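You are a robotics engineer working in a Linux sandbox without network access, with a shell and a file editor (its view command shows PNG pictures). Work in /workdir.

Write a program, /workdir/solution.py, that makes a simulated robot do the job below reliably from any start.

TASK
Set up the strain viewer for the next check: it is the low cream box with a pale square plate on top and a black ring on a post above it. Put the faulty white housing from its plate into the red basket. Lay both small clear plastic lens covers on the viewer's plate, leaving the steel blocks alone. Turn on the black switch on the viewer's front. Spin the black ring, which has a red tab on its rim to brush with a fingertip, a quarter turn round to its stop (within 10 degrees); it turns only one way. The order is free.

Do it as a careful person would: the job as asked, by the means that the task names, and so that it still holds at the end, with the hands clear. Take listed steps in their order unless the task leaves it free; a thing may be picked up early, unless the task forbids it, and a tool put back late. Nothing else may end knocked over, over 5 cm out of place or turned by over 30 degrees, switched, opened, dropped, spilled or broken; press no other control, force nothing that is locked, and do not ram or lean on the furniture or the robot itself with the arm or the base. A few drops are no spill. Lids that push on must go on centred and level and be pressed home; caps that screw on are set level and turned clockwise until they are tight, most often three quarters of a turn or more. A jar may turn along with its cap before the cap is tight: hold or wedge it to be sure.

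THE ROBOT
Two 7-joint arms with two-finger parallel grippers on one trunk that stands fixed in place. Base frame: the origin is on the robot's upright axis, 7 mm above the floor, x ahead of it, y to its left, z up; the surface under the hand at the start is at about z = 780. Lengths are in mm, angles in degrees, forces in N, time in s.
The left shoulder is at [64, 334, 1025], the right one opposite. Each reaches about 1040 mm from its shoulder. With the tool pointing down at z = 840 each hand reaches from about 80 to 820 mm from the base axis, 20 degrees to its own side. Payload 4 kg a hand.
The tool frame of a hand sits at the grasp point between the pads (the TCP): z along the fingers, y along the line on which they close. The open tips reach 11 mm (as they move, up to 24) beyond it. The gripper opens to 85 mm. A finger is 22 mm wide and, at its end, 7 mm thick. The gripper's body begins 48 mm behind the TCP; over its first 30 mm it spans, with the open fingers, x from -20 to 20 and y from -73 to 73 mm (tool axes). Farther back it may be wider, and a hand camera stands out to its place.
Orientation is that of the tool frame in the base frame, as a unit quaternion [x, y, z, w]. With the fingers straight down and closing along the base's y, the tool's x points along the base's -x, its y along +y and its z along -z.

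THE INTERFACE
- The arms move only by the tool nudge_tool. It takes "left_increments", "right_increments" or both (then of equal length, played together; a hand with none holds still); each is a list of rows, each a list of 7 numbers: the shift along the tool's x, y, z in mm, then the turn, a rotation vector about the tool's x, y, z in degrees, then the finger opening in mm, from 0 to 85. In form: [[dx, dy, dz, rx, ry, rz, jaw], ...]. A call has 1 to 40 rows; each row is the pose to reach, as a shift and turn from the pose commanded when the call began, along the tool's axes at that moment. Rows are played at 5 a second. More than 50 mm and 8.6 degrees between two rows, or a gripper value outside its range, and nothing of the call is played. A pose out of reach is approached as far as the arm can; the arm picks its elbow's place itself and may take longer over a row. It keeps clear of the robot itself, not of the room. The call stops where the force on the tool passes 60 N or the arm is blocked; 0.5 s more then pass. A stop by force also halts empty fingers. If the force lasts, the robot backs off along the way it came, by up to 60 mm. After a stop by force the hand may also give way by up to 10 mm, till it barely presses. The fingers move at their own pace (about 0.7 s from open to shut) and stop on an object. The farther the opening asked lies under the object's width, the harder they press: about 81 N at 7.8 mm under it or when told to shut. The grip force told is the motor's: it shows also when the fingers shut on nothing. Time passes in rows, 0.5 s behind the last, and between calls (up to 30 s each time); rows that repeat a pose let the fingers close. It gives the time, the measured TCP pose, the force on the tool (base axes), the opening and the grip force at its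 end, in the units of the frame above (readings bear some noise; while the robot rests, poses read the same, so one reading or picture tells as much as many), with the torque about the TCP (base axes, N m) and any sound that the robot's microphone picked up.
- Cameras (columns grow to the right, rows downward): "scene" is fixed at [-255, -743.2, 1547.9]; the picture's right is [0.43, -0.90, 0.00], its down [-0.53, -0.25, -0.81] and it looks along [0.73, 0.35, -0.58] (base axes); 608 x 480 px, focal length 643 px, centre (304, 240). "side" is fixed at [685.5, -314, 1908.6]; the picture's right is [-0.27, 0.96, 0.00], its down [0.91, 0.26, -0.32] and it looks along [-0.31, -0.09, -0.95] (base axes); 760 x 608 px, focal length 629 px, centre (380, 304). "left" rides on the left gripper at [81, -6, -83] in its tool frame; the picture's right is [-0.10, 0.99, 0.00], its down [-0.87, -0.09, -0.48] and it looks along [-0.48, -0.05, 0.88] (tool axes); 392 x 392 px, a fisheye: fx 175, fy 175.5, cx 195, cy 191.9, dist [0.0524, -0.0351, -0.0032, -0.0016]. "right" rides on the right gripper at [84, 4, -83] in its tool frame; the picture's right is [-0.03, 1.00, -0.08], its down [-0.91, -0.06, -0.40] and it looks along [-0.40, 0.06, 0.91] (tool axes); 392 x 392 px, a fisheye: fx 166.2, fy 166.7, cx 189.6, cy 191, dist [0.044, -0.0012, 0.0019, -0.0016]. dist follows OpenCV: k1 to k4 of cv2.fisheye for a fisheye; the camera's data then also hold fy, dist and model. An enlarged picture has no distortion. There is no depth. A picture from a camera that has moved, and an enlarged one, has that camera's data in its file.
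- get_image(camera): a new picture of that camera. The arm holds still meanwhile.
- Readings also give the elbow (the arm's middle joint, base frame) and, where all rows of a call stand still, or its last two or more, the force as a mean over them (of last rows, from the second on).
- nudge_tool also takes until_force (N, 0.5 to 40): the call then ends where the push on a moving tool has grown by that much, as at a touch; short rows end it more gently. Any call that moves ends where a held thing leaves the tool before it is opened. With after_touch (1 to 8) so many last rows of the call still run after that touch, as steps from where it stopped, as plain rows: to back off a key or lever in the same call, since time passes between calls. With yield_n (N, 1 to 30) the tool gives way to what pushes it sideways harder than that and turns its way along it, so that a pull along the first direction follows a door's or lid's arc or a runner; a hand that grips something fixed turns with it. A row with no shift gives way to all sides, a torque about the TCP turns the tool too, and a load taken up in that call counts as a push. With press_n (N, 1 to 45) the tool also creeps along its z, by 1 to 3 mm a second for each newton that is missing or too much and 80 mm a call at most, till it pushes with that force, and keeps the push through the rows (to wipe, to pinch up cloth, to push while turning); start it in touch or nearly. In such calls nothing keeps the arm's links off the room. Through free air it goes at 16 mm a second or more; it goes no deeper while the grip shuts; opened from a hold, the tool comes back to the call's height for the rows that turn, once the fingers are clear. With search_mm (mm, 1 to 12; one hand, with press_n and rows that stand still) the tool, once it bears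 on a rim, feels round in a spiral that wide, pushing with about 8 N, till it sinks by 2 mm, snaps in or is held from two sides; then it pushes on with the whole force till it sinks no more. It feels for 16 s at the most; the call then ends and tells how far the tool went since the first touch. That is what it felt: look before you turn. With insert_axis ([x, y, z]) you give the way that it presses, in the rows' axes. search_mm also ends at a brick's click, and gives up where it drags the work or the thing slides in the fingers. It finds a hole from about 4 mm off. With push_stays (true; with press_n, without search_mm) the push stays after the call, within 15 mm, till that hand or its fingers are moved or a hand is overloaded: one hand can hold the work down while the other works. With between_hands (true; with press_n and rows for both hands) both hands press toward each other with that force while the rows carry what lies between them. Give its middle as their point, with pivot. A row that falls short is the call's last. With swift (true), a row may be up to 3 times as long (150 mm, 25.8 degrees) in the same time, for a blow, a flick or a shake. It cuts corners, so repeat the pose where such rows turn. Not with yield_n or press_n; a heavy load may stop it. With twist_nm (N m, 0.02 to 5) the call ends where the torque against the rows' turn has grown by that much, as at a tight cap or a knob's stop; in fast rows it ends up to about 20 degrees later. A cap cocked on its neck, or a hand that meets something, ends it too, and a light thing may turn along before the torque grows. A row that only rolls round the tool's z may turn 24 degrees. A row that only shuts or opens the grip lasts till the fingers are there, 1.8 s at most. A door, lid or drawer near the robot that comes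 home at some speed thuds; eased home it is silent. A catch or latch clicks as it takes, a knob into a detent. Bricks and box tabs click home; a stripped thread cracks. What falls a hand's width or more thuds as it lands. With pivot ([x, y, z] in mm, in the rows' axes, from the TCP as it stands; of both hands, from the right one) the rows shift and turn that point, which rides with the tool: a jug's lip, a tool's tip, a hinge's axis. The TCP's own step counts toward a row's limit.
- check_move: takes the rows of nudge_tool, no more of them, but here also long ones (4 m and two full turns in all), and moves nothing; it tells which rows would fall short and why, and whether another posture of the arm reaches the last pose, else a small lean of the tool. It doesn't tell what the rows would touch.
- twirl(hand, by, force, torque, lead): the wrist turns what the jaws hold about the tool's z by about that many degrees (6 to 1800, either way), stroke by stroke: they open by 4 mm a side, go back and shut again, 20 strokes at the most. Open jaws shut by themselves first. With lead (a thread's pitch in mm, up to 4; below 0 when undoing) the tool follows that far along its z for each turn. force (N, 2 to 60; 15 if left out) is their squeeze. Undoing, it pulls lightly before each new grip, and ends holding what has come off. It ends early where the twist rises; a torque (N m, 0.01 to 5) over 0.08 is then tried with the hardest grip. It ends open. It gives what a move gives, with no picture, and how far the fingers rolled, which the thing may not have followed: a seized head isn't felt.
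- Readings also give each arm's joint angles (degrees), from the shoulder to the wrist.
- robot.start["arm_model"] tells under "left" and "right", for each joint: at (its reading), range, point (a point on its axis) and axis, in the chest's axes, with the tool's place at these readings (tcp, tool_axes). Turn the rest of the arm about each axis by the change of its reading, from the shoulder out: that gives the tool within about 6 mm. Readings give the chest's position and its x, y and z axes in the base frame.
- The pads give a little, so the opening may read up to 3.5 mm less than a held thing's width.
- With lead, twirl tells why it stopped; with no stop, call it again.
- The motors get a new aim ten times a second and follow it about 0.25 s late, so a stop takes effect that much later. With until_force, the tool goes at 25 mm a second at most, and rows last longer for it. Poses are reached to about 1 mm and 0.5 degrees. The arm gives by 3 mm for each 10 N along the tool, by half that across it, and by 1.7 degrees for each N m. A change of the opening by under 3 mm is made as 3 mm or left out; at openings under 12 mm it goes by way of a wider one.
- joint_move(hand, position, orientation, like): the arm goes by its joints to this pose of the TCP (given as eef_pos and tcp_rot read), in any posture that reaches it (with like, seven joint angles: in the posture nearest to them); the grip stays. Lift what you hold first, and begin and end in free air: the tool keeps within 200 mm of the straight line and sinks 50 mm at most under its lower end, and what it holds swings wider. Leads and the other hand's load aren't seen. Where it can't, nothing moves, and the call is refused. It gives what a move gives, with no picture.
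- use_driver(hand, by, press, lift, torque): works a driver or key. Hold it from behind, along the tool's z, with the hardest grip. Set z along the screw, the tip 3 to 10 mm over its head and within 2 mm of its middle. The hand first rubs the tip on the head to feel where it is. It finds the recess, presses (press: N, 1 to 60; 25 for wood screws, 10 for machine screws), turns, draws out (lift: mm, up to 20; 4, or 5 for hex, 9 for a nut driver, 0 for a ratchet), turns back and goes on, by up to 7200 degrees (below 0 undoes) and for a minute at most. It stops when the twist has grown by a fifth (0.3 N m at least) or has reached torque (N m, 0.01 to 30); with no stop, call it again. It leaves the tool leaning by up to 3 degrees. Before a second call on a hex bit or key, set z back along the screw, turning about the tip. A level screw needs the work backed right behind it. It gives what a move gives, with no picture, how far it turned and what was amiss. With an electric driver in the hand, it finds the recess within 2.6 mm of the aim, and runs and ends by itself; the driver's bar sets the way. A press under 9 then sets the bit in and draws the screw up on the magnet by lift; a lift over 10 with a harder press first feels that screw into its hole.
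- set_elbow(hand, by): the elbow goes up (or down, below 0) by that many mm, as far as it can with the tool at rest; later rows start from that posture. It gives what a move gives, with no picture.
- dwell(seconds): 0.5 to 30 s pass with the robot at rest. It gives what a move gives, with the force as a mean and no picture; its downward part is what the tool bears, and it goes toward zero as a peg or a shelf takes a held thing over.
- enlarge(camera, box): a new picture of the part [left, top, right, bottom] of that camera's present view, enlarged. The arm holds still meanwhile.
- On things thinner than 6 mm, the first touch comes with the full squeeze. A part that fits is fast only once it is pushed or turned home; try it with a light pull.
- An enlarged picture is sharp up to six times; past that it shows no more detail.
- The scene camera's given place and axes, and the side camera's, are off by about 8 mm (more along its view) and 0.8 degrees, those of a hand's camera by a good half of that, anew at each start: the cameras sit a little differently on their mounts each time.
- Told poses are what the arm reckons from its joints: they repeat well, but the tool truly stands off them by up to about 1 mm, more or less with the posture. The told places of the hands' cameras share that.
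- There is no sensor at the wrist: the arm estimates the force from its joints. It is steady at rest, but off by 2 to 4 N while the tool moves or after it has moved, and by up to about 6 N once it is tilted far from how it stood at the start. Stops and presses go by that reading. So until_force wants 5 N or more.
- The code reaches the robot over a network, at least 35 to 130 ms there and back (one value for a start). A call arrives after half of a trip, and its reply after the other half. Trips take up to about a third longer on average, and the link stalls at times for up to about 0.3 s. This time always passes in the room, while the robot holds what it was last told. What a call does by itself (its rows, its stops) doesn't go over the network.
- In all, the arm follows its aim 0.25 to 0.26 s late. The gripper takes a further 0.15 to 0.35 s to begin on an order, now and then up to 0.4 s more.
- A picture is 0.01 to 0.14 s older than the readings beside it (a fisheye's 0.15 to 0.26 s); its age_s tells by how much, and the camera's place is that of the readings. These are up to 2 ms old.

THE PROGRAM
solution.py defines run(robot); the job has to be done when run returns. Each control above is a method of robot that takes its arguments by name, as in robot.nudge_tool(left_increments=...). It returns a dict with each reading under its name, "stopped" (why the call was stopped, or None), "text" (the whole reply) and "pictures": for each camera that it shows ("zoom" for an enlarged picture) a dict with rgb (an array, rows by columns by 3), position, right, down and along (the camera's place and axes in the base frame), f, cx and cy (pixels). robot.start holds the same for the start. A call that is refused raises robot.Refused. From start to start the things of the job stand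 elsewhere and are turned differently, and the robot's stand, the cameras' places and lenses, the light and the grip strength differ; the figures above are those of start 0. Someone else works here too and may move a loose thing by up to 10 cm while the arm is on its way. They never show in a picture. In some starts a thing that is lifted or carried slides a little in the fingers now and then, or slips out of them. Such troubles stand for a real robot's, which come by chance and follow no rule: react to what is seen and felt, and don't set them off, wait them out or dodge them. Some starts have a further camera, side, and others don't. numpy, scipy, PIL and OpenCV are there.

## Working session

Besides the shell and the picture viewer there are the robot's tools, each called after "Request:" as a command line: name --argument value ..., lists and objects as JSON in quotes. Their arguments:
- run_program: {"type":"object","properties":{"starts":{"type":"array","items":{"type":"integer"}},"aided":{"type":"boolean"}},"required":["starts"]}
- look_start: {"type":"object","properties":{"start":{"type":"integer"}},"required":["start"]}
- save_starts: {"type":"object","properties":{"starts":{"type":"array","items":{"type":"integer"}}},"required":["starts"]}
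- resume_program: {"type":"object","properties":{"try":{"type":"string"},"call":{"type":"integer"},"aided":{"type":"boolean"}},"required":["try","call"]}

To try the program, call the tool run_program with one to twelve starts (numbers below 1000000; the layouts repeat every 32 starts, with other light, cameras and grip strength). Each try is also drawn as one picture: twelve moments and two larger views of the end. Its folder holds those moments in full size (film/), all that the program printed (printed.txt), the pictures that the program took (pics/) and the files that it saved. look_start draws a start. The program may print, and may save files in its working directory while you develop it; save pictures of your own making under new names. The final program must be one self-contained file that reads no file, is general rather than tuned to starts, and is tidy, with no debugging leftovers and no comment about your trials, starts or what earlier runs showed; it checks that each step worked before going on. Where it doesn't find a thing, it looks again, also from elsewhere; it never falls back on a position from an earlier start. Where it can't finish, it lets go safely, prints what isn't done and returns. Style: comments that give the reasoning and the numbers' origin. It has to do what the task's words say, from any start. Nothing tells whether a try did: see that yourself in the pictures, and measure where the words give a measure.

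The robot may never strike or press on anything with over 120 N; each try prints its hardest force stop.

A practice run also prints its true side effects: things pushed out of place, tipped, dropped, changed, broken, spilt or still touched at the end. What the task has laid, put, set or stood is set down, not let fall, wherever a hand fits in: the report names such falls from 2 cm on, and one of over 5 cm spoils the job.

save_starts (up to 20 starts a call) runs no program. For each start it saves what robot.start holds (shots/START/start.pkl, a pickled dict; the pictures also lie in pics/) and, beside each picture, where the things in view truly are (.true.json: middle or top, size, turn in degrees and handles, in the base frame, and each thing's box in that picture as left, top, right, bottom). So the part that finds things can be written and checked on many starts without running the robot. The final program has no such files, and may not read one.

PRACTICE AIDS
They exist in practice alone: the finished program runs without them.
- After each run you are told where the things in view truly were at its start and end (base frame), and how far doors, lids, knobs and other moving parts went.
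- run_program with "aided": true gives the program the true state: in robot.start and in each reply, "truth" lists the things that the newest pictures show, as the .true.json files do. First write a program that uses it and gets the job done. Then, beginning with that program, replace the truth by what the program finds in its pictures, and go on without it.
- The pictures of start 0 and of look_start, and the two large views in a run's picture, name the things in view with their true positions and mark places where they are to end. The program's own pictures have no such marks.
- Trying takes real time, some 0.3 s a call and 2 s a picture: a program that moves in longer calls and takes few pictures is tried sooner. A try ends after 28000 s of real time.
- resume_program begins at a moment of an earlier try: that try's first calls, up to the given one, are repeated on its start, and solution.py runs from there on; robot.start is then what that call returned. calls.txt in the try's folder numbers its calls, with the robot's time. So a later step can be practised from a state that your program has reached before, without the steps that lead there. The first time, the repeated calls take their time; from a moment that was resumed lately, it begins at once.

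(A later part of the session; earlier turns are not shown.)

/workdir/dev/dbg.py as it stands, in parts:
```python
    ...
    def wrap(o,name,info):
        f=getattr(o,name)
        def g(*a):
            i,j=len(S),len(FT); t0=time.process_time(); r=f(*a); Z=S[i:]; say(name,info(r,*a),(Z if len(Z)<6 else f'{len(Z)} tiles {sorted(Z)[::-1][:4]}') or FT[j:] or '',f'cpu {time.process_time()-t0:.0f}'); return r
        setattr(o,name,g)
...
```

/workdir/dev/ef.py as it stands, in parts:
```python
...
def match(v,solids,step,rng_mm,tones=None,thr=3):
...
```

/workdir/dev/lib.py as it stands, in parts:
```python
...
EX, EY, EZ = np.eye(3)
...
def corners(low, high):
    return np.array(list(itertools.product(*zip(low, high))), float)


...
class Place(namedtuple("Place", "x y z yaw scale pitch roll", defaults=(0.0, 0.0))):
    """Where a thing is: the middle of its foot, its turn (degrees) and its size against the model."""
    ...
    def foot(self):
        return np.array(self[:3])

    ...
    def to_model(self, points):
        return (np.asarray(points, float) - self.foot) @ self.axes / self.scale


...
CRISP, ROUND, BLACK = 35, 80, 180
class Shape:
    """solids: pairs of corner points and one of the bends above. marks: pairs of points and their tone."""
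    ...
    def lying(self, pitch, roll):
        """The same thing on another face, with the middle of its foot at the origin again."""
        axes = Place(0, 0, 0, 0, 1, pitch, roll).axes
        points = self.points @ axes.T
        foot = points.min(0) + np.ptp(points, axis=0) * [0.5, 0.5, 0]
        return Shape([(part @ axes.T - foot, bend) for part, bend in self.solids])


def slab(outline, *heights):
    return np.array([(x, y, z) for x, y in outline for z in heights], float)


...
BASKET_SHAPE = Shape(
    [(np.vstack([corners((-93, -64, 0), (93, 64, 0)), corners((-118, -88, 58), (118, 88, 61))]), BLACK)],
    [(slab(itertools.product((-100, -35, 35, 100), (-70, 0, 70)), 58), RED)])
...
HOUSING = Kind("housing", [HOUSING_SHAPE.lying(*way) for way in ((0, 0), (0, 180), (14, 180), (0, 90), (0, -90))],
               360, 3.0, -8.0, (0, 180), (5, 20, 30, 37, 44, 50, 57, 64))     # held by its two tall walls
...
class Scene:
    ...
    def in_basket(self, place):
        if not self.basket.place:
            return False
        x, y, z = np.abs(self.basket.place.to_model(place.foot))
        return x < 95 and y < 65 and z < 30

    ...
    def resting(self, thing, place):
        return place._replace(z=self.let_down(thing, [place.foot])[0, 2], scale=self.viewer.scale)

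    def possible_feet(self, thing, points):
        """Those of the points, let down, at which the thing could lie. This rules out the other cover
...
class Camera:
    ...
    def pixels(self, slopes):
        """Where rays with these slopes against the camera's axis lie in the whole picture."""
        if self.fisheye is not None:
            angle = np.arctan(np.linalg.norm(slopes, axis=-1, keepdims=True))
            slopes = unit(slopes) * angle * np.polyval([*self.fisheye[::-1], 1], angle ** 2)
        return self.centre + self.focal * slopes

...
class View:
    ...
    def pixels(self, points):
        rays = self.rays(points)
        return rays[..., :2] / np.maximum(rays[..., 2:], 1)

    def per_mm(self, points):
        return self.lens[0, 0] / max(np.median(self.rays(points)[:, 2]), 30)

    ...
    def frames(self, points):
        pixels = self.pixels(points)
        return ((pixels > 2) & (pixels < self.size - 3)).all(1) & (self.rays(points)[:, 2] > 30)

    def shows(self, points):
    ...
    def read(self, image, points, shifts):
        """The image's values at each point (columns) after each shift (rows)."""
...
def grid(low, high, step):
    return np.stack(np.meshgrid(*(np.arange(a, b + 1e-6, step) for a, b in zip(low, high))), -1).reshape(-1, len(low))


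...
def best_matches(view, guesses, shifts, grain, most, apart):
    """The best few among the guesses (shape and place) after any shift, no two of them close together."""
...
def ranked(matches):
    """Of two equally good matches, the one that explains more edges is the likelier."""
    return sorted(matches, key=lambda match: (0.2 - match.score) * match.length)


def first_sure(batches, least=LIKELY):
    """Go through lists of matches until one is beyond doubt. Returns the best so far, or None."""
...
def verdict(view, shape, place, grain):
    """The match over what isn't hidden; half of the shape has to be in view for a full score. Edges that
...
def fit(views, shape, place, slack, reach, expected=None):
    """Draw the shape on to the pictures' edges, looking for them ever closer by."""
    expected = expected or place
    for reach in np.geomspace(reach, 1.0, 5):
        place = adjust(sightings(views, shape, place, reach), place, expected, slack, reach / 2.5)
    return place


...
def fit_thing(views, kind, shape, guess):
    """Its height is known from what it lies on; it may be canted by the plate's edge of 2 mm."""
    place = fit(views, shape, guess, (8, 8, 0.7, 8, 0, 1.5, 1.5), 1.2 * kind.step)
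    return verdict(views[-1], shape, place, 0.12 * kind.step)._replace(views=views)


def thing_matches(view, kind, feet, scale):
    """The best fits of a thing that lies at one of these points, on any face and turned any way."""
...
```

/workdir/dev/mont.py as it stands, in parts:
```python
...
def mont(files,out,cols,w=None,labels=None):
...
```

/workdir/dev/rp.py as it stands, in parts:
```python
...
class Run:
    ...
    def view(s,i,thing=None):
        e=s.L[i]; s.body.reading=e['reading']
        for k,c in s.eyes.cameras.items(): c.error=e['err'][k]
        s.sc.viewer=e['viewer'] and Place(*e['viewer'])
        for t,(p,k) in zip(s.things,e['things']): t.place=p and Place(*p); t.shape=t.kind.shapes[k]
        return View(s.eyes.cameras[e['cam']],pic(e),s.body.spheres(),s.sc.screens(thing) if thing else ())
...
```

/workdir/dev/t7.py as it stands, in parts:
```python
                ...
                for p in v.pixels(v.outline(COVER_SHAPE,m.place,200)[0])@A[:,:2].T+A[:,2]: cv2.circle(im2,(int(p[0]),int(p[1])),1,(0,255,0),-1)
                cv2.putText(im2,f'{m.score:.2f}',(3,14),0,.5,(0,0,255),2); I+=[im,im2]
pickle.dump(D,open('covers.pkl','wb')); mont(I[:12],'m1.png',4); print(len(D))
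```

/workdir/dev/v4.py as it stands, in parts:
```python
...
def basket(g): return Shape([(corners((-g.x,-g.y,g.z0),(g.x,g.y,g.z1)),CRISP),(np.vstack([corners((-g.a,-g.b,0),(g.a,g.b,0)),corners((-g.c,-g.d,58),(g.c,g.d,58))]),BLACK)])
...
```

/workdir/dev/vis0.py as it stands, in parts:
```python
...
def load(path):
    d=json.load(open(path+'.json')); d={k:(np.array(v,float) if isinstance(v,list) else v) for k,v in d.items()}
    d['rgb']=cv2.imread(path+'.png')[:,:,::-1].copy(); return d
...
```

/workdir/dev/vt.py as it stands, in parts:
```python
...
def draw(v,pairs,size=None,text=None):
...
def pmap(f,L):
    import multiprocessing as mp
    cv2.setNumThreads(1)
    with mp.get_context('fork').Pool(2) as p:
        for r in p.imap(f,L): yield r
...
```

View /workdir/dev/m1.png

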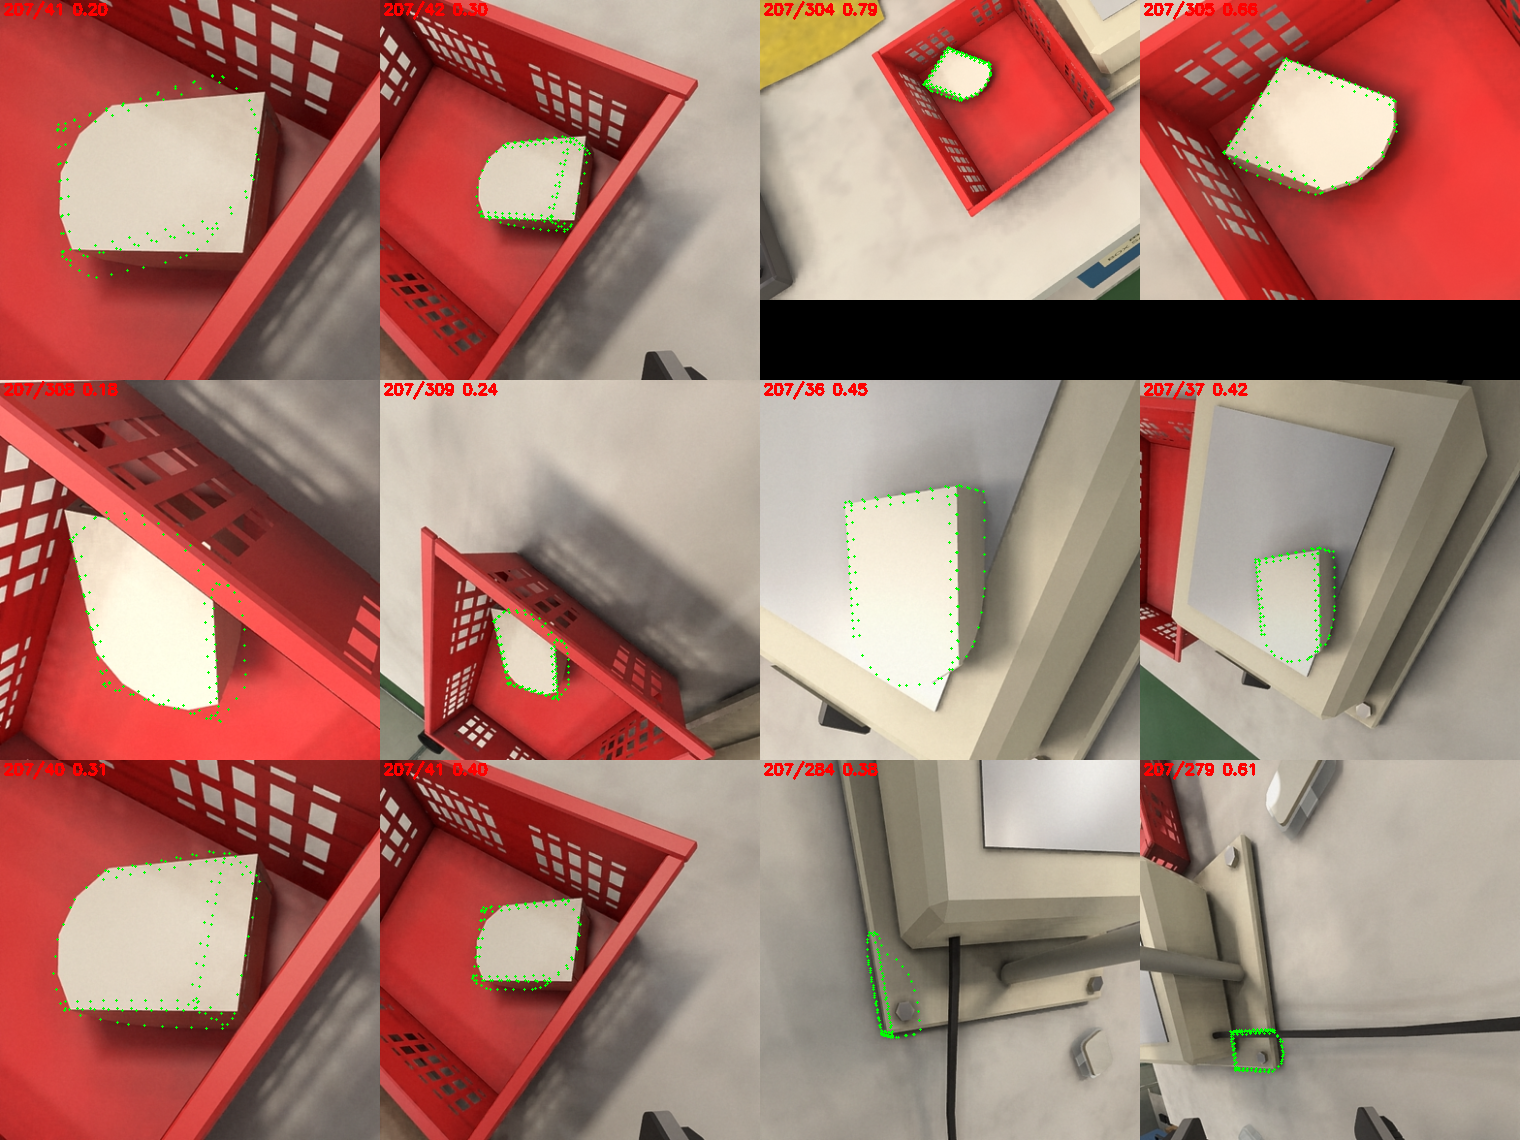

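```bash
cd /workdir/dev && cat > t1.py <<'EOF'
from rp import *
I=[]
for run,i in (('031_start207',41),('031_start207',42),('031_start207',308),('030_start207',40)):
    r=Run(run); v=r.view(i,r.sc.housing); t=r.sc.housing; p=t.place; sh=HOUSING.shapes[1]
    print(run,i,np.array(p),'eye',r.sc.viewer.to_model(v.eye),'per_mm',v.per_mm(p.foot[None]),'basket',r.sc.viewer.to_model(r.sc.basket.place.foot))
    m0=verdict(v,sh,p,.36); m=fit_thing([v],HOUSING,sh,p); print('  at expected',round(m0.score,2),'fit',round(m.score,2),np.array(m.place)-np.array(p))
    q=fit([v],sh,p,(8,8,10,8,0,8,8),5); m2=verdict(v,sh,q,.36); print('  free',round(m2.score,2),np.array(q)-np.array(p))
    I+=[draw(v,[(sh,p),(BASKET_SHAPE,r.sc.basket.place)],500),draw(v,[(sh,m.place)],500),draw(v,[(sh,q)],500)]
    feet=r.sc.possible_feet(t,p.foot+3*grid((-7,-7,0),(7,7,0),1)); print('  feet',len(feet),np.unique(feet[:,2].round(1)))
    for m in thing_matches(v,HOUSING,feet,p.scale)[:6]: print('    ',round(m.score,2),HOUSING.shapes.index(m.shape),round(m.length),np.array(m.place)-np.array(p))
mont(I,'m1.png',3)
EOF
python3 t1.py
```

```text
031_start207 41 [ 301.16 -976.86  891.51   39.93    1.08    0.      0.  ] eye [125.07 222.87 203.23] per_mm 2.8203613282413666 basket [-45.57 205.24  -0.66]
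  at expected 0.33 fit 0.5 [-1.3  -0.32 -0.12 -0.28  0.    0.05 -0.56]
  free 0.53 [-0.57 -0.54 -1.23 -0.23  0.   -0.15 -1.6 ]
  feet 225 [891.5]
     0.2 1 216 [ -0.07  -2.6    0.05 192.25   0.     0.18  -0.05]
     0.17 1 202 [ -5.18  -3.26   0.02 180.04   0.     0.35   0.46]
     0.16 2 189 [ -8.88  -5.87   0.03 184.18   0.    -0.    -0.  ]
     0.15 0 241 [ -0.29  -2.45  -0.03 175.32   0.    -0.09  -0.18]
     0.13 2 205 [ -5.68   0.25   0.11 185.52   0.    -0.02   0.29]
     0.13 1 227 [ 3.14  3.18 -0.   -0.96  0.    0.38 -0.53]
031_start207 42 [ 301.16 -976.86  891.51   39.93    1.08    0.      0.  ] eye [125.07 222.87 203.23] per_mm 1.4756999508096542 basket [-45.57 205.24  -0.66]
  at expected 0.31 fit 0.66 [-1.51 -0.46 -0.1  -0.27  0.    0.27 -0.56]
  free 0.66 [-0.42 -0.5  -1.43 -0.11  0.   -0.29 -1.48]
  feet 225 [891.5]
     0.41 1 214 [ -2.22  -0.76   0.05 180.07   0.    -0.18   0.28]
     0.34 1 192 [ -5.07  -2.97   0.14 180.24   0.     0.27   0.1 ]
     0.27 2 188 [ -7.45  -4.83   0.08 184.51   0.    -0.03   0.21]
     0.23 2 200 [ -3.21  -6.61  -0.06 186.53   0.    -0.14  -0.55]
     0.23 2 202 [ -5.98   0.52   0.09 183.81   0.     0.02  -0.03]
     0.2 0 264 [  5.35  -1.99   0.04 195.83   0.     0.08   0.19]
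031_start207 308 [ 301.25 -975.88  891.32   39.15    1.08   -0.25    0.51] eye [166.41 217.01 169.25] per_mm 2.8540587874857284 basket [-45.68 204.93  -0.37]
  at expected 0.24 fit 0.48 [-2.34 -2.47  0.    0.9   0.   -0.   -0.53]
  free 0.49 [-0.09 -2.36 -1.53  0.55  0.    0.54 -1.6 ]
  feet 225 [891.2]
     0.18 2 124 [ 6.74  5.01 -0.08 -7.15  0.    0.39 -1.12]
     0.12 1 125 [ -2.64  -2.67  -0.03 181.18   0.     0.33  -0.45]
     0.1 1 104 [-1.95  5.18 -0.16 80.59  0.    0.03 -0.38]
     0.12 3 139 [ 2.88 -3.42 -0.13 60.51  0.    0.18 -0.68]
     0.12 0 140 [ -0.4   -5.41  -0.   196.81   0.     0.19  -0.03]
     0.1 1 118 [ -5.08  -6.27  -0.06 185.48   0.     0.18  -0.07]
030_start207 40 [ 300.87 -975.63  891.48   40.03    1.08    0.      0.  ] eye [124.39 221.79 202.55] per_mm 2.7706243406492104 basket [-45.8  205.74  -0.95]
  at expected 0.37 fit 0.51 [-0.11  0.42 -0.09  0.24  0.    0.18 -0.44]
  free 0.54 [ 0.36  0.26 -0.83  0.19  0.    0.22 -1.06]
  feet 225 [891.5]
     0.3 2 220 [ 4.3   3.82 -0.04 -4.79  0.    0.25 -0.95]
     0.25 1 190 [ -7.1   -5.36   0.08 179.7    0.    -0.01   0.5 ]
     0.22 1 219 [ -1.46   0.44  -0.05 183.77   0.     0.01   0.16]
     0.18 2 200 [ -5.38  -4.11   0.01 185.28   0.    -0.28   0.45]
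     0.17 1 213 [  2.31  -4.16  -0.07 175.18   0.    -0.22   0.  ]
     0.17 0 245 [ -0.51  -0.9   -0.03 183.5    0.     0.11   0.26]
```

View /workdir/dev/m1.png

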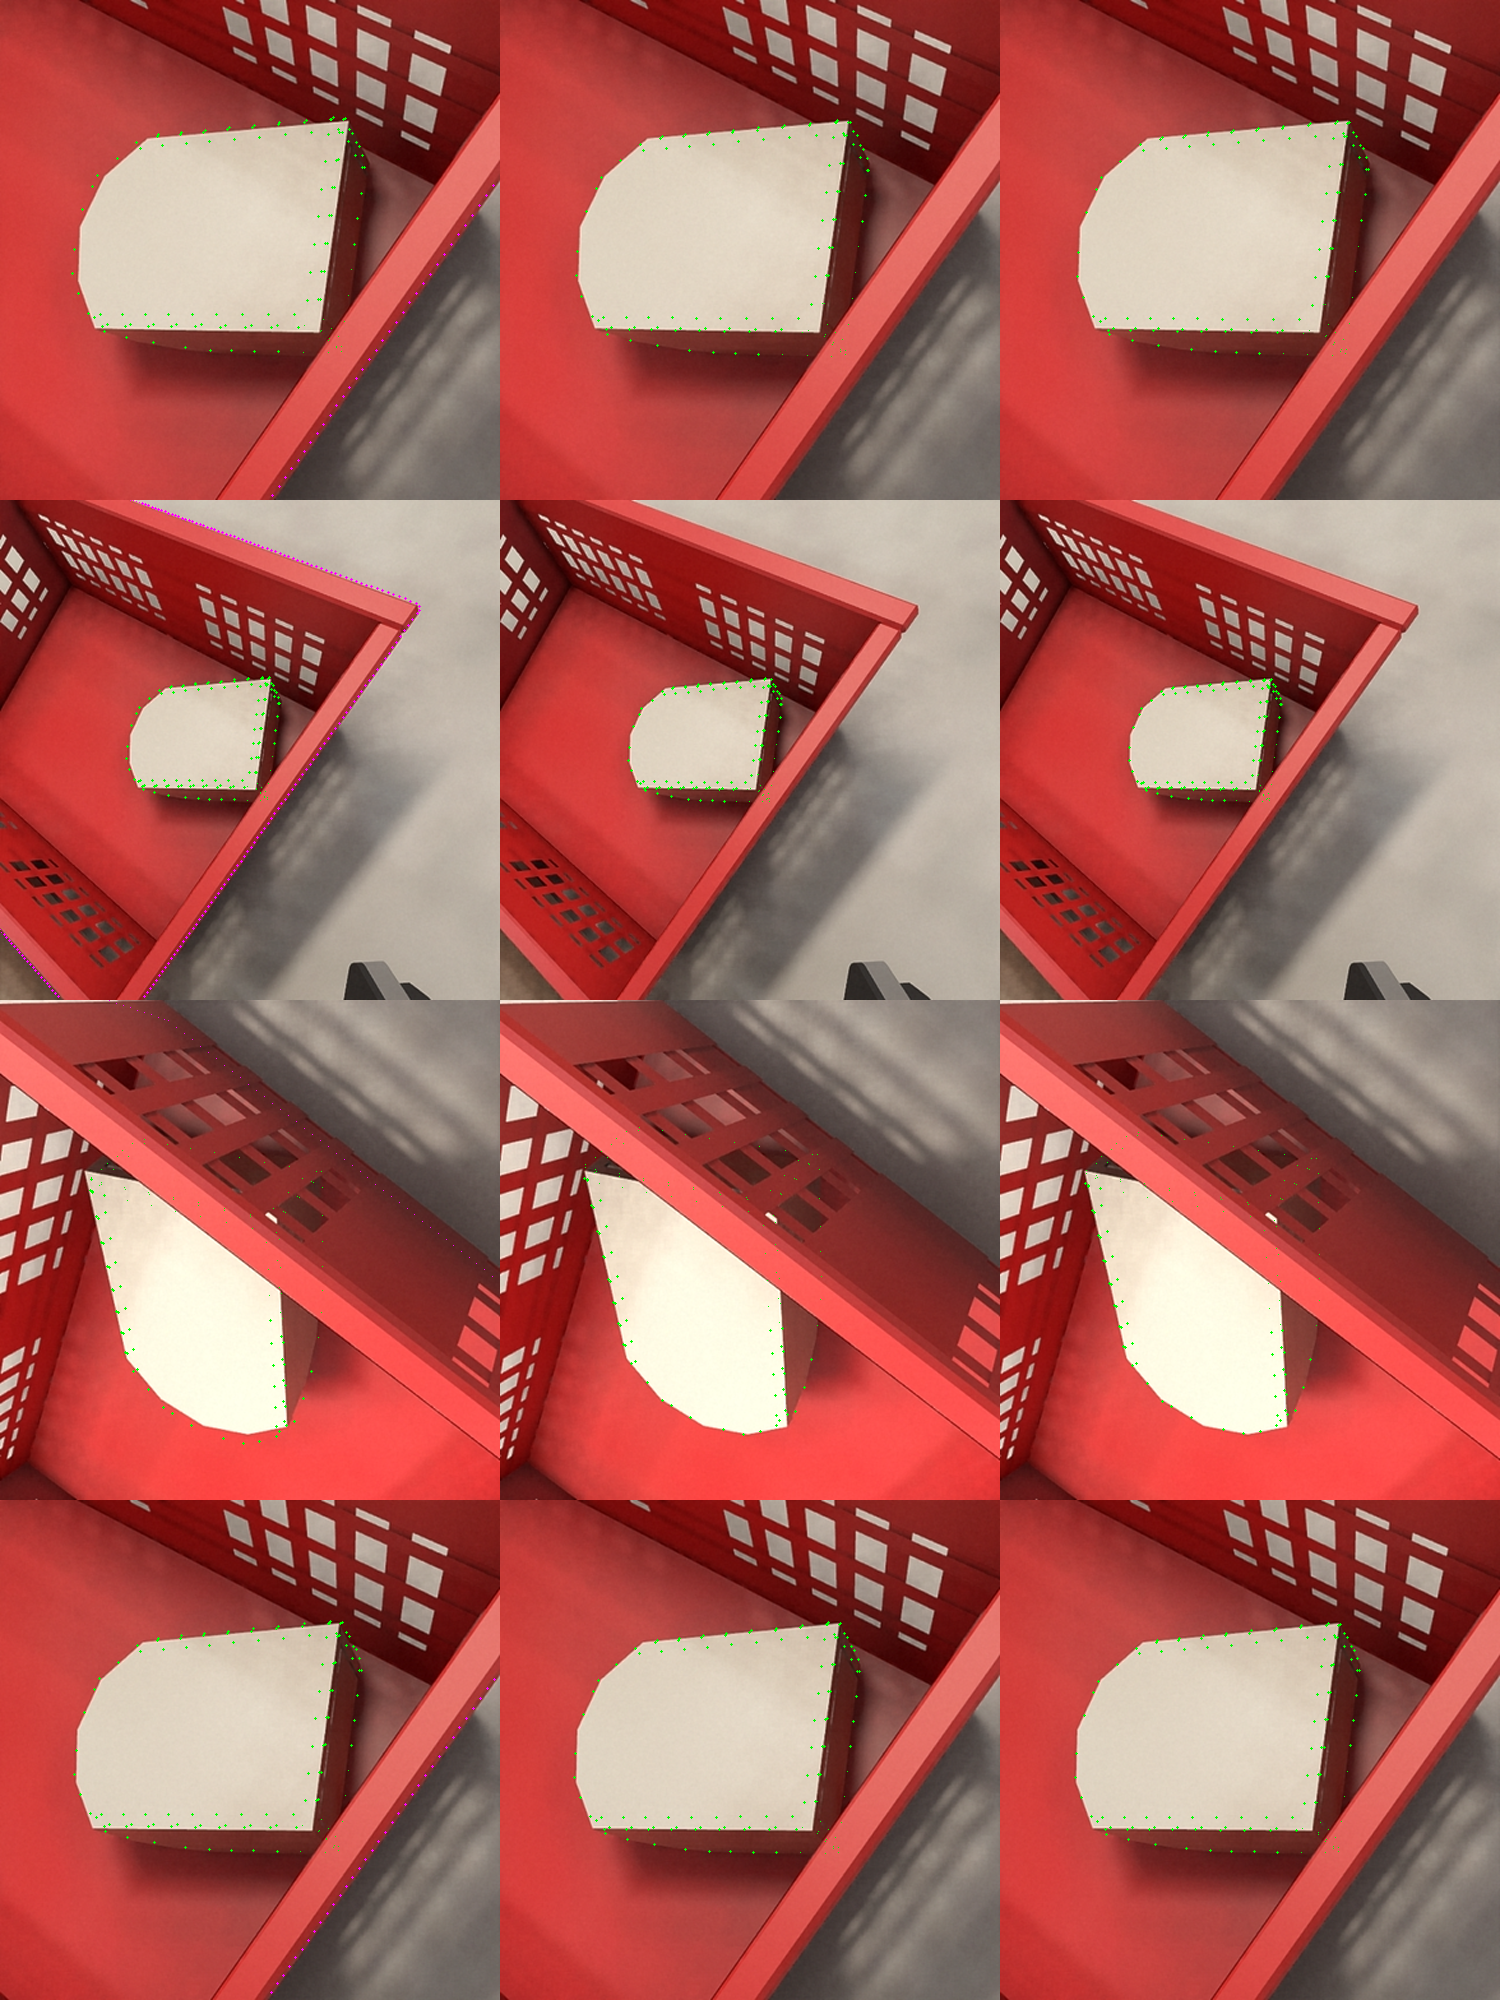

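```bash
cd /workdir/dev && cat bb.py; cat cb.py | head -40; ls ../runs | cut -d_ -f1 | sort | uniq -c | tr '\n' ' '; ls ../runs/*/log.pkl | cut -d/ -f3 | cut -d_ -f1 | uniq -c | tr '\n' ' '
```

```text
from rp import *
def one(run):
    try: r=Run(run)
    except Exception as e: return []
    n=int(run.split('start')[1]); T=truth(n%32); tv=true_viewer(T); tb=true_place(T,'reject basket'); out=[]
    idx=[i for i,e in enumerate(r.L) if e.get('best') and SH[e['best'][1]] is BASKET_SHAPE and e['best'][0]>.2][:5]
    for i in idx:
        v=r.view(i,r.sc.basket); sc=r.sc; v.keep_red_outlines()
        if 'reject basket' in r.L[i]['T'] and 0: tp=true_place(r.L[i]['T'],'reject basket')
        else: tp=Place(*sc.viewer.to_base(tv.to_model(tb.foot)),tb.yaw-tv.yaw+sc.viewer.yaw,sc.viewer.scale)
        sh=v.shows(v.outline(BASKET_SHAPE,tp,200)[0]).mean()
        rg=np.random.default_rng(i); res=[]
        m0=fit_thing([v],BASKET,BASKET_SHAPE,tp)
        for k in range(2):
            feet=sc.possible_feet(sc.basket,tp.foot+[*rg.uniform(-20,20,2),0]+BASKET.step*grid((-7,-7,0),(7,7,0),1))
            t0=time.process_time(); M=thing_matches(v,BASKET,feet,sc.viewer.scale)
            if M: m=M[0]; res.append((m.score,np.linalg.norm(m.place.foot-tp.foot),abs(wrap(m.place.yaw-tp.yaw,180))))
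            else: res.append((0,0,0))
        out.append((run,i,v.camera.name,sh,m0.score,np.linalg.norm(m0.place.foot-tp.foot),res))
    return out
R=[d.split('/')[-1] for d in sorted(glob.glob('/workdir/runs/01[567]_*'))]
A=[x for o in pmap(one,R) for x in o]
bad=0; miss=0; E=[]
for run,i,c,sh,s0,e0,res in A:
    b=any(s>LIKELY and (e>6 or y>2) for s,e,y in res); m=sh>.5 and any(s<LIKELY for s,e,y in res); bad+=b; miss+=m
    E+=[(s,e,y) for s,e,y in res if s>LIKELY]
    if b or m: print(run,i,c,f'{sh:.2f} {s0:.2f} {e0:.1f}',np.array(res).ravel())
print(len(A),'bad',bad,'miss',miss,np.percentile(E,[10,50,90,100],axis=0))
"""carry benchmark: cb.py layouts...  -> how high and how near the edges loads travel"""
import sys
a=sys.argv[1:]; sys.argv=['x']; exec(open('st.py').read().split("if __name__")[0])
import multiprocessing as mp, pickle
def risk(P):
    x,y,z=P.T; z=np.maximum(z-8,0); d=100-np.maximum(abs(x),abs(y)); top=(d>0)&(z>85)
    p=0.4*(np.exp(-np.maximum(x+260,-50)/(0.8*z+10))+np.exp(-np.maximum(y+300,-50)/(0.8*z+10)))+0.05*np.minimum(z/100,1.5)
    return np.minimum(p,1)*np.where(top,np.exp(-np.maximum(d,0)/(0.8*np.maximum(z-92,0)+10)),1)
def one(n):
    job=setup(n); sc=job.scene; body=job.body; R=body.robot; arm=job.arm; T=[]; out=[]
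    job.holding=lambda: R.held is not None
    sj=body.set_jaw
    def set_jaw(arm,o):
        R.held=1 if job.way_out and 0<o<body.jaw[arm] else None
        R.w[arm.hand]=body.jaw[arm]=o
    body.set_jaw=set_jaw
    jm,nt=R.joint_move,R.nudge_tool
    def rec(tools,dt):
        if R.held: T.extend([*p,dt/len(tools)] for p in sc.viewer.to_model(tools[:,:3,3]+15*tools[:,:3,2]))
    def jm2(**k):
        q,t=R.q[arm.hand],R.t; r=jm(**k); rec(arm.forward(np.linspace(q,R.q[arm.hand],20))[0],R.t-t); return r
    def nt2(**k):
        P,t=body.tool(arm),R.t; r=nt(**k); rows=np.array(k[arm.hand+'_increments']); rec(P@pose(Rotation.from_rotvec(rows[:,3:6],degrees=True).as_matrix(),rows[:,:3]),R.t-t); return r
    R.joint_move,R.nudge_tool=jm2,nt2
    for k,step in enumerate((job.bin_housing,partial(job.lay_cover,sc.covers[0]),partial(job.lay_cover,sc.covers[1]))):
        T.clear(); t0=time.process_time(); ok=job.attempt(f'{n}/{k}',step); A=np.array(T)
        out.append((n,k,ok,A[:,3].sum(),A[:,2].max(),risk(A[:,:3])@A[:,3],risk(A[:,:3]).max(),time.process_time()-t0,A) if len(A) else (n,k,ok,0,0,0,0,0,np.zeros((1,4))))
    return out
with mp.get_context('fork').Pool(2) as P: X=sum(P.map(one,list(map(int,a)) or range(32),1),[])
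pickle.dump(X,open('cb.pkl','wb')); M=np.array([x[:8] for x in X],float); np.set_printoptions(precision=2,suppress=True)
print('n k ok time maxz risk*t maxrisk cpu')
for k in range(3): print(M[M[:,1]==k].mean(0))
print(M[np.argsort(-M[:,5])[:10]])
im=np.full((1000,1500,3),255,np.uint8)
for x in X:
    k=x[1]; A=x[8]; px=lambda p:(int(k*500+300-p[1]*.55),int(300-p[0]*.55))
    for r in ((-260,-300,470,500),(-100,-100,100,100)): cv2.rectangle(im,px(r[:2]),px(r[2:]),(0,0,0))
    t=np.cumsum(A[:,3])/max(A[:,3].sum(),1)
    for i,(p,q) in enumerate(zip(A,A[1:])):
        c=cv2.applyColorMap(np.uint8([[min(p[2],255)]]),cv2.COLORMAP_JET)[0,0].tolist(); cv2.line(im,px(p),px(q),c,2)
      1 003       3 004       1 005       1 006       6 007       1 008       1 009       1 010       1 011       1 012      12 013       4 014      12 015       3 016       8 017       6 018       1 019       8 020       1 021       1 022       1 023      12 024       6 027       8 028      12 029      12 030       1 031       6 007      12 013       4 014      12 015       3 016       8 017       6 018       8 020      12 024       6 027       8 028      12 029      12 030       1 031 
```

```bash
cd /workdir/dev && cat > mk.py <<'EOF'
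"""collect test cases for the matcher: views in which a believed pose fits well"""
from rp import *
def one(run):
    try: r=Run(run)
    except Exception as e: return []
    out=[]
    for i,e in enumerate(r.L[:-3]):
        b=e.get('best')
        if not b or b[1]>8 or 'file' not in e or i>330: continue
        ks=[1] if b[1]<5 else [2,3]; best=None
        for k in ks:
            C={r.L[j]['things'][k] for j in range(i,i+4) if r.L[j]['things'][k][0]}
            if not C: continue
            t=r.things[k]; v=r.view(i,t)
            for p,s in C:
                p=Place(*p)
                if np.abs(v.pixels(p.foot)/v.size-.5).max()>.4 or not v.frames(p.foot[None])[0]: continue
                m=fit_thing([v],t.kind,t.kind.shapes[s],r.sc.resting(t,p))
                if m.score>.4 and np.linalg.norm(m.place.foot-p.foot)<4 and (not best or m.score>best[3]): best=(run,i,k,float(m.score),s,tuple(m.place),e['cam'],v.size[0]/v.per_mm(p.foot[None]),r.sc.in_basket(p))
        if best: out.append(best)
    return out
R=[d.split('/')[-1] for d in sorted(glob.glob('/workdir/runs/0[123]*')) if d.split('/')[-1][:3] in('017','018','020','024','027','029','030','031')]
A=[x for o in pmap(one,R) for x in o]; pickle.dump(A,open('cases.pkl','wb'))
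import collections; print(len(A),sorted(collections.Counter((min(a[2],2),a[4],a[6]=='scene') for a in A).items()))
EOF
export OMP_NUM_THREADS=1 OPENBLAS_NUM_THREADS=1; time python3 mk.py
```

```text
1893 [((1, 0, False), 373), ((1, 0, True), 29), ((1, 1, False), 119), ((1, 1, True), 42), ((1, 2, False), 9), ((1, 2, True), 3), ((1, 4, False), 5), ((2, 0, False), 697), ((2, 0, True), 445), ((2, 1, False), 74), ((2, 1, True), 37), ((2, 2, False), 56), ((2, 2, True), 1), ((2, 3, True), 3)]
real	1m34.874s
user	2m57.823s
sys	0m3.229s
```

```bash
cd /workdir/dev && cat > mb.py <<'EOF'
"""matcher benchmark: mb.py tag [kind 1|2] [steps]"""
from rp import *
import itertools as it
A=pickle.load(open('cases.pkl','rb')); rg=np.random.default_rng(0); K=int(sys.argv[2]); STEPS=int(sys.argv[3]) if len(sys.argv)>3 else 7
keep={(1,0):.4,(2,0):.15}
A=[a for a in A if rg.random()<keep.get((min(a[2],2),a[4]),1) and min(a[2],2)==K]
if os.path.exists(f'var_{sys.argv[1]}.py'): exec(open(f'var_{sys.argv[1]}.py').read())
def one(g):
    r=Run(g[0][0]); out=[]
    for run,i,k,s0,s,p,cam,span,inb in g:
        t=r.things[k]; v=r.view(i,t); p=Place(*p); rg=np.random.default_rng(i)
        feet=r.sc.possible_feet(t,p.foot+[*rg.uniform(-6,6,2),0]+3*grid((-STEPS,-STEPS,0),(STEPS,STEPS,0),1))
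        t0=time.process_time(); M=thing_matches(v,t.kind,feet,r.sc.viewer.scale); dt=time.process_time()-t0
        def right(m): return np.linalg.norm(m.place.foot-p.foot)<3.5 and abs(wrap(m.place.yaw-p.yaw,t.kind.period))<6
        m=first_sure([M]); ref=fit_thing([v],t.kind,t.kind.shapes[s],p).score
        out.append((run,i,s,cam,inb,ref,m.score if m else 0,bool(m) and right(m),bool(m) and not right(m),dt,max([x.score for x in M if not right(x)],default=0)))
    return out
X=[x for o in pmap(one,[list(g) for _,g in it.groupby(A,lambda a:a[0])]) for x in o]; pickle.dump(X,open(f'mb_{sys.argv[1]}_{K}.pkl','wb'))
for s in sorted({x[2] for x in X}):
    Y=np.array([x[5:] for x in X if x[2]==s],float)
    print(sys.argv[1],'shape',s,'n',len(Y),'right',int(Y[:,2].sum()),'wrong',int(Y[:,3].sum()),'none',int((Y[:,1]==0).sum()),'ref',np.percentile(Y[:,0],[10,50]),'rival',np.percentile(Y[:,5],[50,90]),'cpu',Y[:,4].mean().round(2))
EOF
export OMP_NUM_THREADS=1 OPENBLAS_NUM_THREADS=1; time python3 mb.py A 1; python3 mb.py A 2
```

```text
A shape 0 n 168 right 158 wrong 10 none 0 ref [0.58 0.7 ] rival [0.38 0.53] cpu 0.46
A shape 1 n 161 right 147 wrong 8 none 6 ref [0.49 0.62] rival [0.3  0.48] cpu 0.45
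A shape 2 n 12 right 6 wrong 4 none 2 ref [0.39 0.47] rival [0.31 0.55] cpu 0.42
A shape 4 n 5 right 5 wrong 0 none 0 ref [0.64 0.7 ] rival [0.25 0.28] cpu 0.46
A shape 0 n 173 right 169 wrong 2 none 2 ref [0.48 0.64] rival [0.34 0.5 ] cpu 0.32
A shape 1 n 111 right 99 wrong 6 none 6 ref [0.47 0.68] rival [0.32 0.42] cpu 0.31
A shape 2 n 57 right 44 wrong 5 none 8 ref [0.46 0.61] rival [0.3  0.47] cpu 0.31
A shape 3 n 3 right 1 wrong 1 none 1 ref [0.47 0.47] rival [0.29 0.54] cpu 0.31
real	1m30.737s
user	2m46.287s
sys	0m0.706s
```

```bash
cd /workdir/dev && cat > var_B.py <<'EOF'
def side_wall(profile, outer, inner):
    return np.array([(x, outer, z) for x, z in profile] + [(max(x, -33), inner, max(z, 0.5)) for x, z in profile])
HOUSING_SHAPE = Shape(
    [(slab([(-33, -23.5), (-33, 23.5), (18, 23.5), (29.3, 14.7), (33.7, 2), (32.3, -12.5), (24, -23.5)], 0, 3), ROUND),
     (side_wall([(-33.5, 0), (-33.5, 20), (-10, 20), (2, 17.5), (12, 11), (18, 2), (18, 0)], 24, 21), ROUND),
     (side_wall([(-33.5, 0), (-33.5, 20), (0, 20), (10, 17), (19, 11), (24, 3.5), (24, 0)], -24, -21), ROUND),
     (corners((-33.5, -23.5, 0.5), (-30.5, 23.5, 19.7)), ROUND),
     (corners((1, -22, 2), (3, 22, 10)), ROUND)])
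HOUSING.shapes[:]=[HOUSING_SHAPE.lying(*way) for way in ((0, 0), (0, 180), (14, 180), (0, 90), (0, -90))]
EOF
cat > body_D.py <<'EOF'
def thing_matches(view, kind, feet, scale):
    feet = feet[view.shows(feet + kind.shapes[0].size[2] * EZ)] if len(feet) > 400 else feet
    if not len(feet):
        return []
    middle, step, matches = Place(*feet.mean(0), 0, scale), kind.step, []
    nudges = step / 3 * grid((-2, -2, 0), (2, 2, 0), 1)
    for shape in kind.shapes:
        def turned(place, turns):
            return [(shape, place._replace(yaw=place.yaw + turn)) for turn in turns]
        fine = []
        for sector in range(0, kind.period, 45):
            for rough in best_matches(view, turned(middle, range(sector, sector + 45, 9)), feet - middle.foot, G1 * step, MOST, 1.5 * step):
                fine += best_matches(view, turned(rough.place, TURNS), nudges, G2 * step, 1, step)
        matches += ranked(fine)[:FITS]
    return ranked(fit_thing([view], kind, match.shape, match.place) for match in matches)
EOF
(cat var_B.py body_D.py; echo "G1,G2,MOST,TURNS,FITS=.33,.17,2,(-3,0,3),2") > var_D.py
(cat var_B.py body_D.py; echo "G1,G2,MOST,TURNS,FITS=.33,.17,3,(-6,-3,0,3,6),2") > var_E.py
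export OMP_NUM_THREADS=1 OPENBLAS_NUM_THREADS=1; python3 mb.py B 1; python3 mb.py D 1; python3 mb.py D 2;  python3 mb.py E 1; python3 mb.py E 2
```

```text
B shape 0 n 168 right 159 wrong 9 none 0 ref [0.6 0.7] rival [0.39 0.55] cpu 0.42
B shape 1 n 161 right 144 wrong 7 none 10 ref [0.61 0.73] rival [0.35 0.53] cpu 0.4
B shape 2 n 12 right 6 wrong 4 none 2 ref [0.33 0.47] rival [0.31 0.56] cpu 0.4
B shape 4 n 5 right 5 wrong 0 none 0 ref [0.71 0.8 ] rival [0.23 0.31] cpu 0.41
D shape 0 n 168 right 162 wrong 6 none 0 ref [0.6 0.7] rival [0.37 0.53] cpu 0.47
D shape 1 n 161 right 158 wrong 3 none 0 ref [0.61 0.73] rival [0.33 0.51] cpu 0.45
D shape 2 n 12 right 7 wrong 4 none 1 ref [0.33 0.47] rival [0.31 0.56] cpu 0.43
D shape 4 n 5 right 5 wrong 0 none 0 ref [0.71 0.8 ] rival [0.25 0.29] cpu 0.46
D shape 0 n 173 right 172 wrong 1 none 0 ref [0.48 0.64] rival [0.3  0.51] cpu 0.28
D shape 1 n 111 right 102 wrong 3 none 6 ref [0.47 0.68] rival [0.3  0.46] cpu 0.28
D shape 2 n 57 right 48 wrong 3 none 6 ref [0.46 0.61] rival [0.27 0.46] cpu 0.27
D shape 3 n 3 right 0 wrong 2 none 1 ref [0.47 0.47] rival [0.5  0.57] cpu 0.27
E shape 0 n 168 right 163 wrong 5 none 0 ref [0.6 0.7] rival [0.36 0.53] cpu 0.58
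E shape 1 n 161 right 159 wrong 2 none 0 ref [0.61 0.73] rival [0.33 0.49] cpu 0.58
E shape 2 n 12 right 7 wrong 3 none 2 ref [0.33 0.47] rival [0.32 0.57] cpu 0.58
E shape 4 n 5 right 5 wrong 0 none 0 ref [0.71 0.8 ] rival [0.23 0.29] cpu 0.57
E shape 0 n 173 right 172 wrong 1 none 0 ref [0.48 0.64] rival [0.3  0.49] cpu 0.34
E shape 1 n 111 right 102 wrong 3 none 6 ref [0.47 0.68] rival [0.29 0.43] cpu 0.33
E shape 2 n 57 right 50 wrong 2 none 5 ref [0.46 0.61] rival [0.29 0.47] cpu 0.33
E shape 3 n 3 right 0 wrong 2 none 1 ref [0.47 0.47] rival [0.5  0.59] cpu 0.34
```

```bash
cd /workdir/dev && cat > mv.py <<'EOF'
from rp import *
tag=sys.argv[1]
if os.path.exists(f'var_{tag}.py'): exec(open(f'var_{tag}.py').read())
A={(a[0],a[1]):a for a in pickle.load(open('cases.pkl','rb'))}; I=[]
for K in (1,2):
  for x in pickle.load(open(f'mb_{tag}_{K}.pkl','rb')):
    if x[7]: continue
    run,i,k,s0,s,p,cam,span,inb=A[x[:2]]; r=Run(run); t=r.things[k]; v=r.view(i,t); p=Place(*p); rg=np.random.default_rng(i)
    feet=r.sc.possible_feet(t,p.foot+[*rg.uniform(-6,6,2),0]+3*grid((-7,-7,0),(7,7,0),1))
    M=thing_matches(v,t.kind,feet,r.sc.viewer.scale); m=first_sure([M]) or (M and M[0])
    if not m: print(run,i,'no feet'); continue
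    print(run,i,cam,'sh',s,f'ref {x[5]:.2f}','got',t.kind.shapes.index(m.shape),f'{m.score:.2f}',(np.array(m.place)-p)[:4],'nearest foot',np.linalg.norm(feet-p.foot,axis=1).min().round(1),'px/mm',round(v.per_mm(p.foot[None]),1))
    k2=3.0/v.per_mm(p.foot[None]); im=draw(v,[(t.kind.shapes[s],p),(m.shape,m.place)],int(v.size[0]*k2)); c=((v.pixels(p.foot))*k2).astype(int)+150
    im=np.pad(im,((150,150),(150,150),(0,0)))[c[1]-150:c[1]+150,c[0]-150:c[0]+150].copy(); cv2.putText(im,f'{run[:3]}_{run[9:]}/{i} {x[5]:.2f} {m.score:.2f}',(3,14),0,.5,(0,0,255),1); I.append(im)
mont(I[:30],'m1.png',6)
EOF
python3 mv.py E
```

```text
017_start54 105 right sh 0 ref 0.39 got 0 0.51 [-0.46  4.76  0.15  0.59] nearest foot 1.3 px/mm 1.2
020_start48 12 right sh 0 ref 0.42 got 0 0.49 [-4.4  -0.8   0.08  1.37] nearest foot 0.6 px/mm 1.0
020_start60 37 right sh 1 ref 0.50 got 0 0.84 [ -12.64   13.12   -0.1  -179.82] nearest foot 1.2 px/mm 1.3
024_start135 33 right sh 0 ref 0.64 got 0 0.61 [-2.64  2.75 -0.45 -0.22] nearest foot 1.1 px/mm 4.1
024_start158 38 right sh 2 ref 0.59 got 0 0.61 [ 8.45  0.05 -0.16 -2.48] nearest foot 0.2 px/mm 0.9
029_start219 87 left sh 0 ref 0.50 got 0 0.38 [-0.62 -6.75  0.3  -0.02] nearest foot 1.0 px/mm 3.3
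030_start215 34 right sh 0 ref 0.62 got 0 0.59 [-2.49  3.46 -0.01  0.64] nearest foot 1.5 px/mm 4.1
031_start207 74 right sh 1 ref 0.79 got 1 0.62 [ -0.12   0.01  -0.05 180.19] nearest foot 1.3 px/mm 0.5
031_start207 88 right sh 2 ref 0.43 got 0 0.21 [ 6.09  8.11 -0.   10.54] nearest foot 0.8 px/mm 1.6
031_start207 278 right sh 2 ref 0.32 got 1 0.47 [-6.36  2.    0.06 -1.13] nearest foot 1.6 px/mm 1.1
031_start207 279 right sh 2 ref 0.26 got 1 0.56 [   8.92    0.88   -0.01 -176.34] nearest foot 1.4 px/mm 0.8
031_start207 281 right sh 2 ref 0.42 got 1 0.33 [-8.16 -2.73 -0.02  2.36] nearest foot 1.3 px/mm 1.1
017_start52 50 right sh 1 ref 0.44 got 0 0.47 [-1.21  4.22  0.02 -0.16] nearest foot 1.1 px/mm 0.6
017_start53 48 right sh 2 ref 0.59 got 3 0.36 [-4.28 -1.32 -0.03  0.41] nearest foot 1.8 px/mm 3.3
017_start53 55 right sh 2 ref 0.65 got 2 0.47 [ 5.33 -1.52 -0.05 -0.53] nearest foot 1.8 px/mm 3.1
017_start53 232 scene sh 3 ref 0.47 got 3 0.30 [-0.02  0.03 -0.   -0.25] nearest foot 1.4 px/mm 3.9
017_start54 87 scene sh 3 ref 0.48 got 3 0.50 [ 1.62 22.66  0.02 -0.34] nearest foot 0.9 px/mm 1.7
017_start54 88 scene sh 3 ref 0.46 got 2 0.62 [ 4.74 -1.22  0.02 -0.09] nearest foot 0.8 px/mm 3.2
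020_start48 63 right sh 1 ref 0.70 got 0 0.61 [ 3.55 -0.11  0.03  0.13] nearest foot 0.7 px/mm 1.7
020_start63 157 right sh 1 ref 0.46 got 3 0.25 [-10.88 -15.67   0.    56.65] nearest foot 1.4 px/mm 3.8
020_start63 166 right sh 1 ref 0.47 got 1 0.20 [   9.23   -9.57    0.04 -124.9 ] nearest foot 1.0 px/mm 3.8
020_start63 170 right sh 1 ref 0.45 got 2 0.06 [ -9.82  21.97  -0.03 -63.91] nearest foot 0.7 px/mm 3.9
020_start63 187 right sh 1 ref 0.44 got 3 0.24 [-11.01 -15.87  -0.01  55.41] nearest foot 1.2 px/mm 3.7
020_start63 196 right sh 1 ref 0.47 got 2 0.13 [ -9.64  18.83  -0.03 -65.03] nearest foot 1.7 px/mm 3.8
020_start63 204 right sh 1 ref 0.46 got 2 0.10 [-14.39  14.11  -0.02 -69.94] nearest foot 0.9 px/mm 3.9
024_start159 99 right sh 1 ref 0.39 got 0 0.65 [2.82 2.98 0.05 0.04] nearest foot 0.8 px/mm 3.7
027_start143 66 scene sh 0 ref 0.47 got 1 0.46 [ 3.18 -1.89  0.01  0.41] nearest foot 1.1 px/mm 2.8
030_start207 58 right sh 2 ref 0.52 got 2 0.30 [-0.06  2.38  0.2   5.63] nearest foot 1.6 px/mm 3.1
030_start207 116 right sh 2 ref 0.61 got 2 0.21 [  0.39   7.16   0.24 -17.76] nearest foot 1.8 px/mm 2.9
030_start207 186 right sh 2 ref 0.41 got 3 0.25 [ 5.2   2.07 -0.02  1.55] nearest foot 1.5 px/mm 1.7
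030_start207 194 right sh 2 ref 0.70 got 3 0.59 [-1.29  4.03 -0.04  0.37] nearest foot 2.0 px/mm 1.5
030_start207 212 right sh 2 ref 0.47 got 2 0.37 [ 0.1  -0.12 -0.04  1.86] nearest foot 1.0 px/mm 1.3
```

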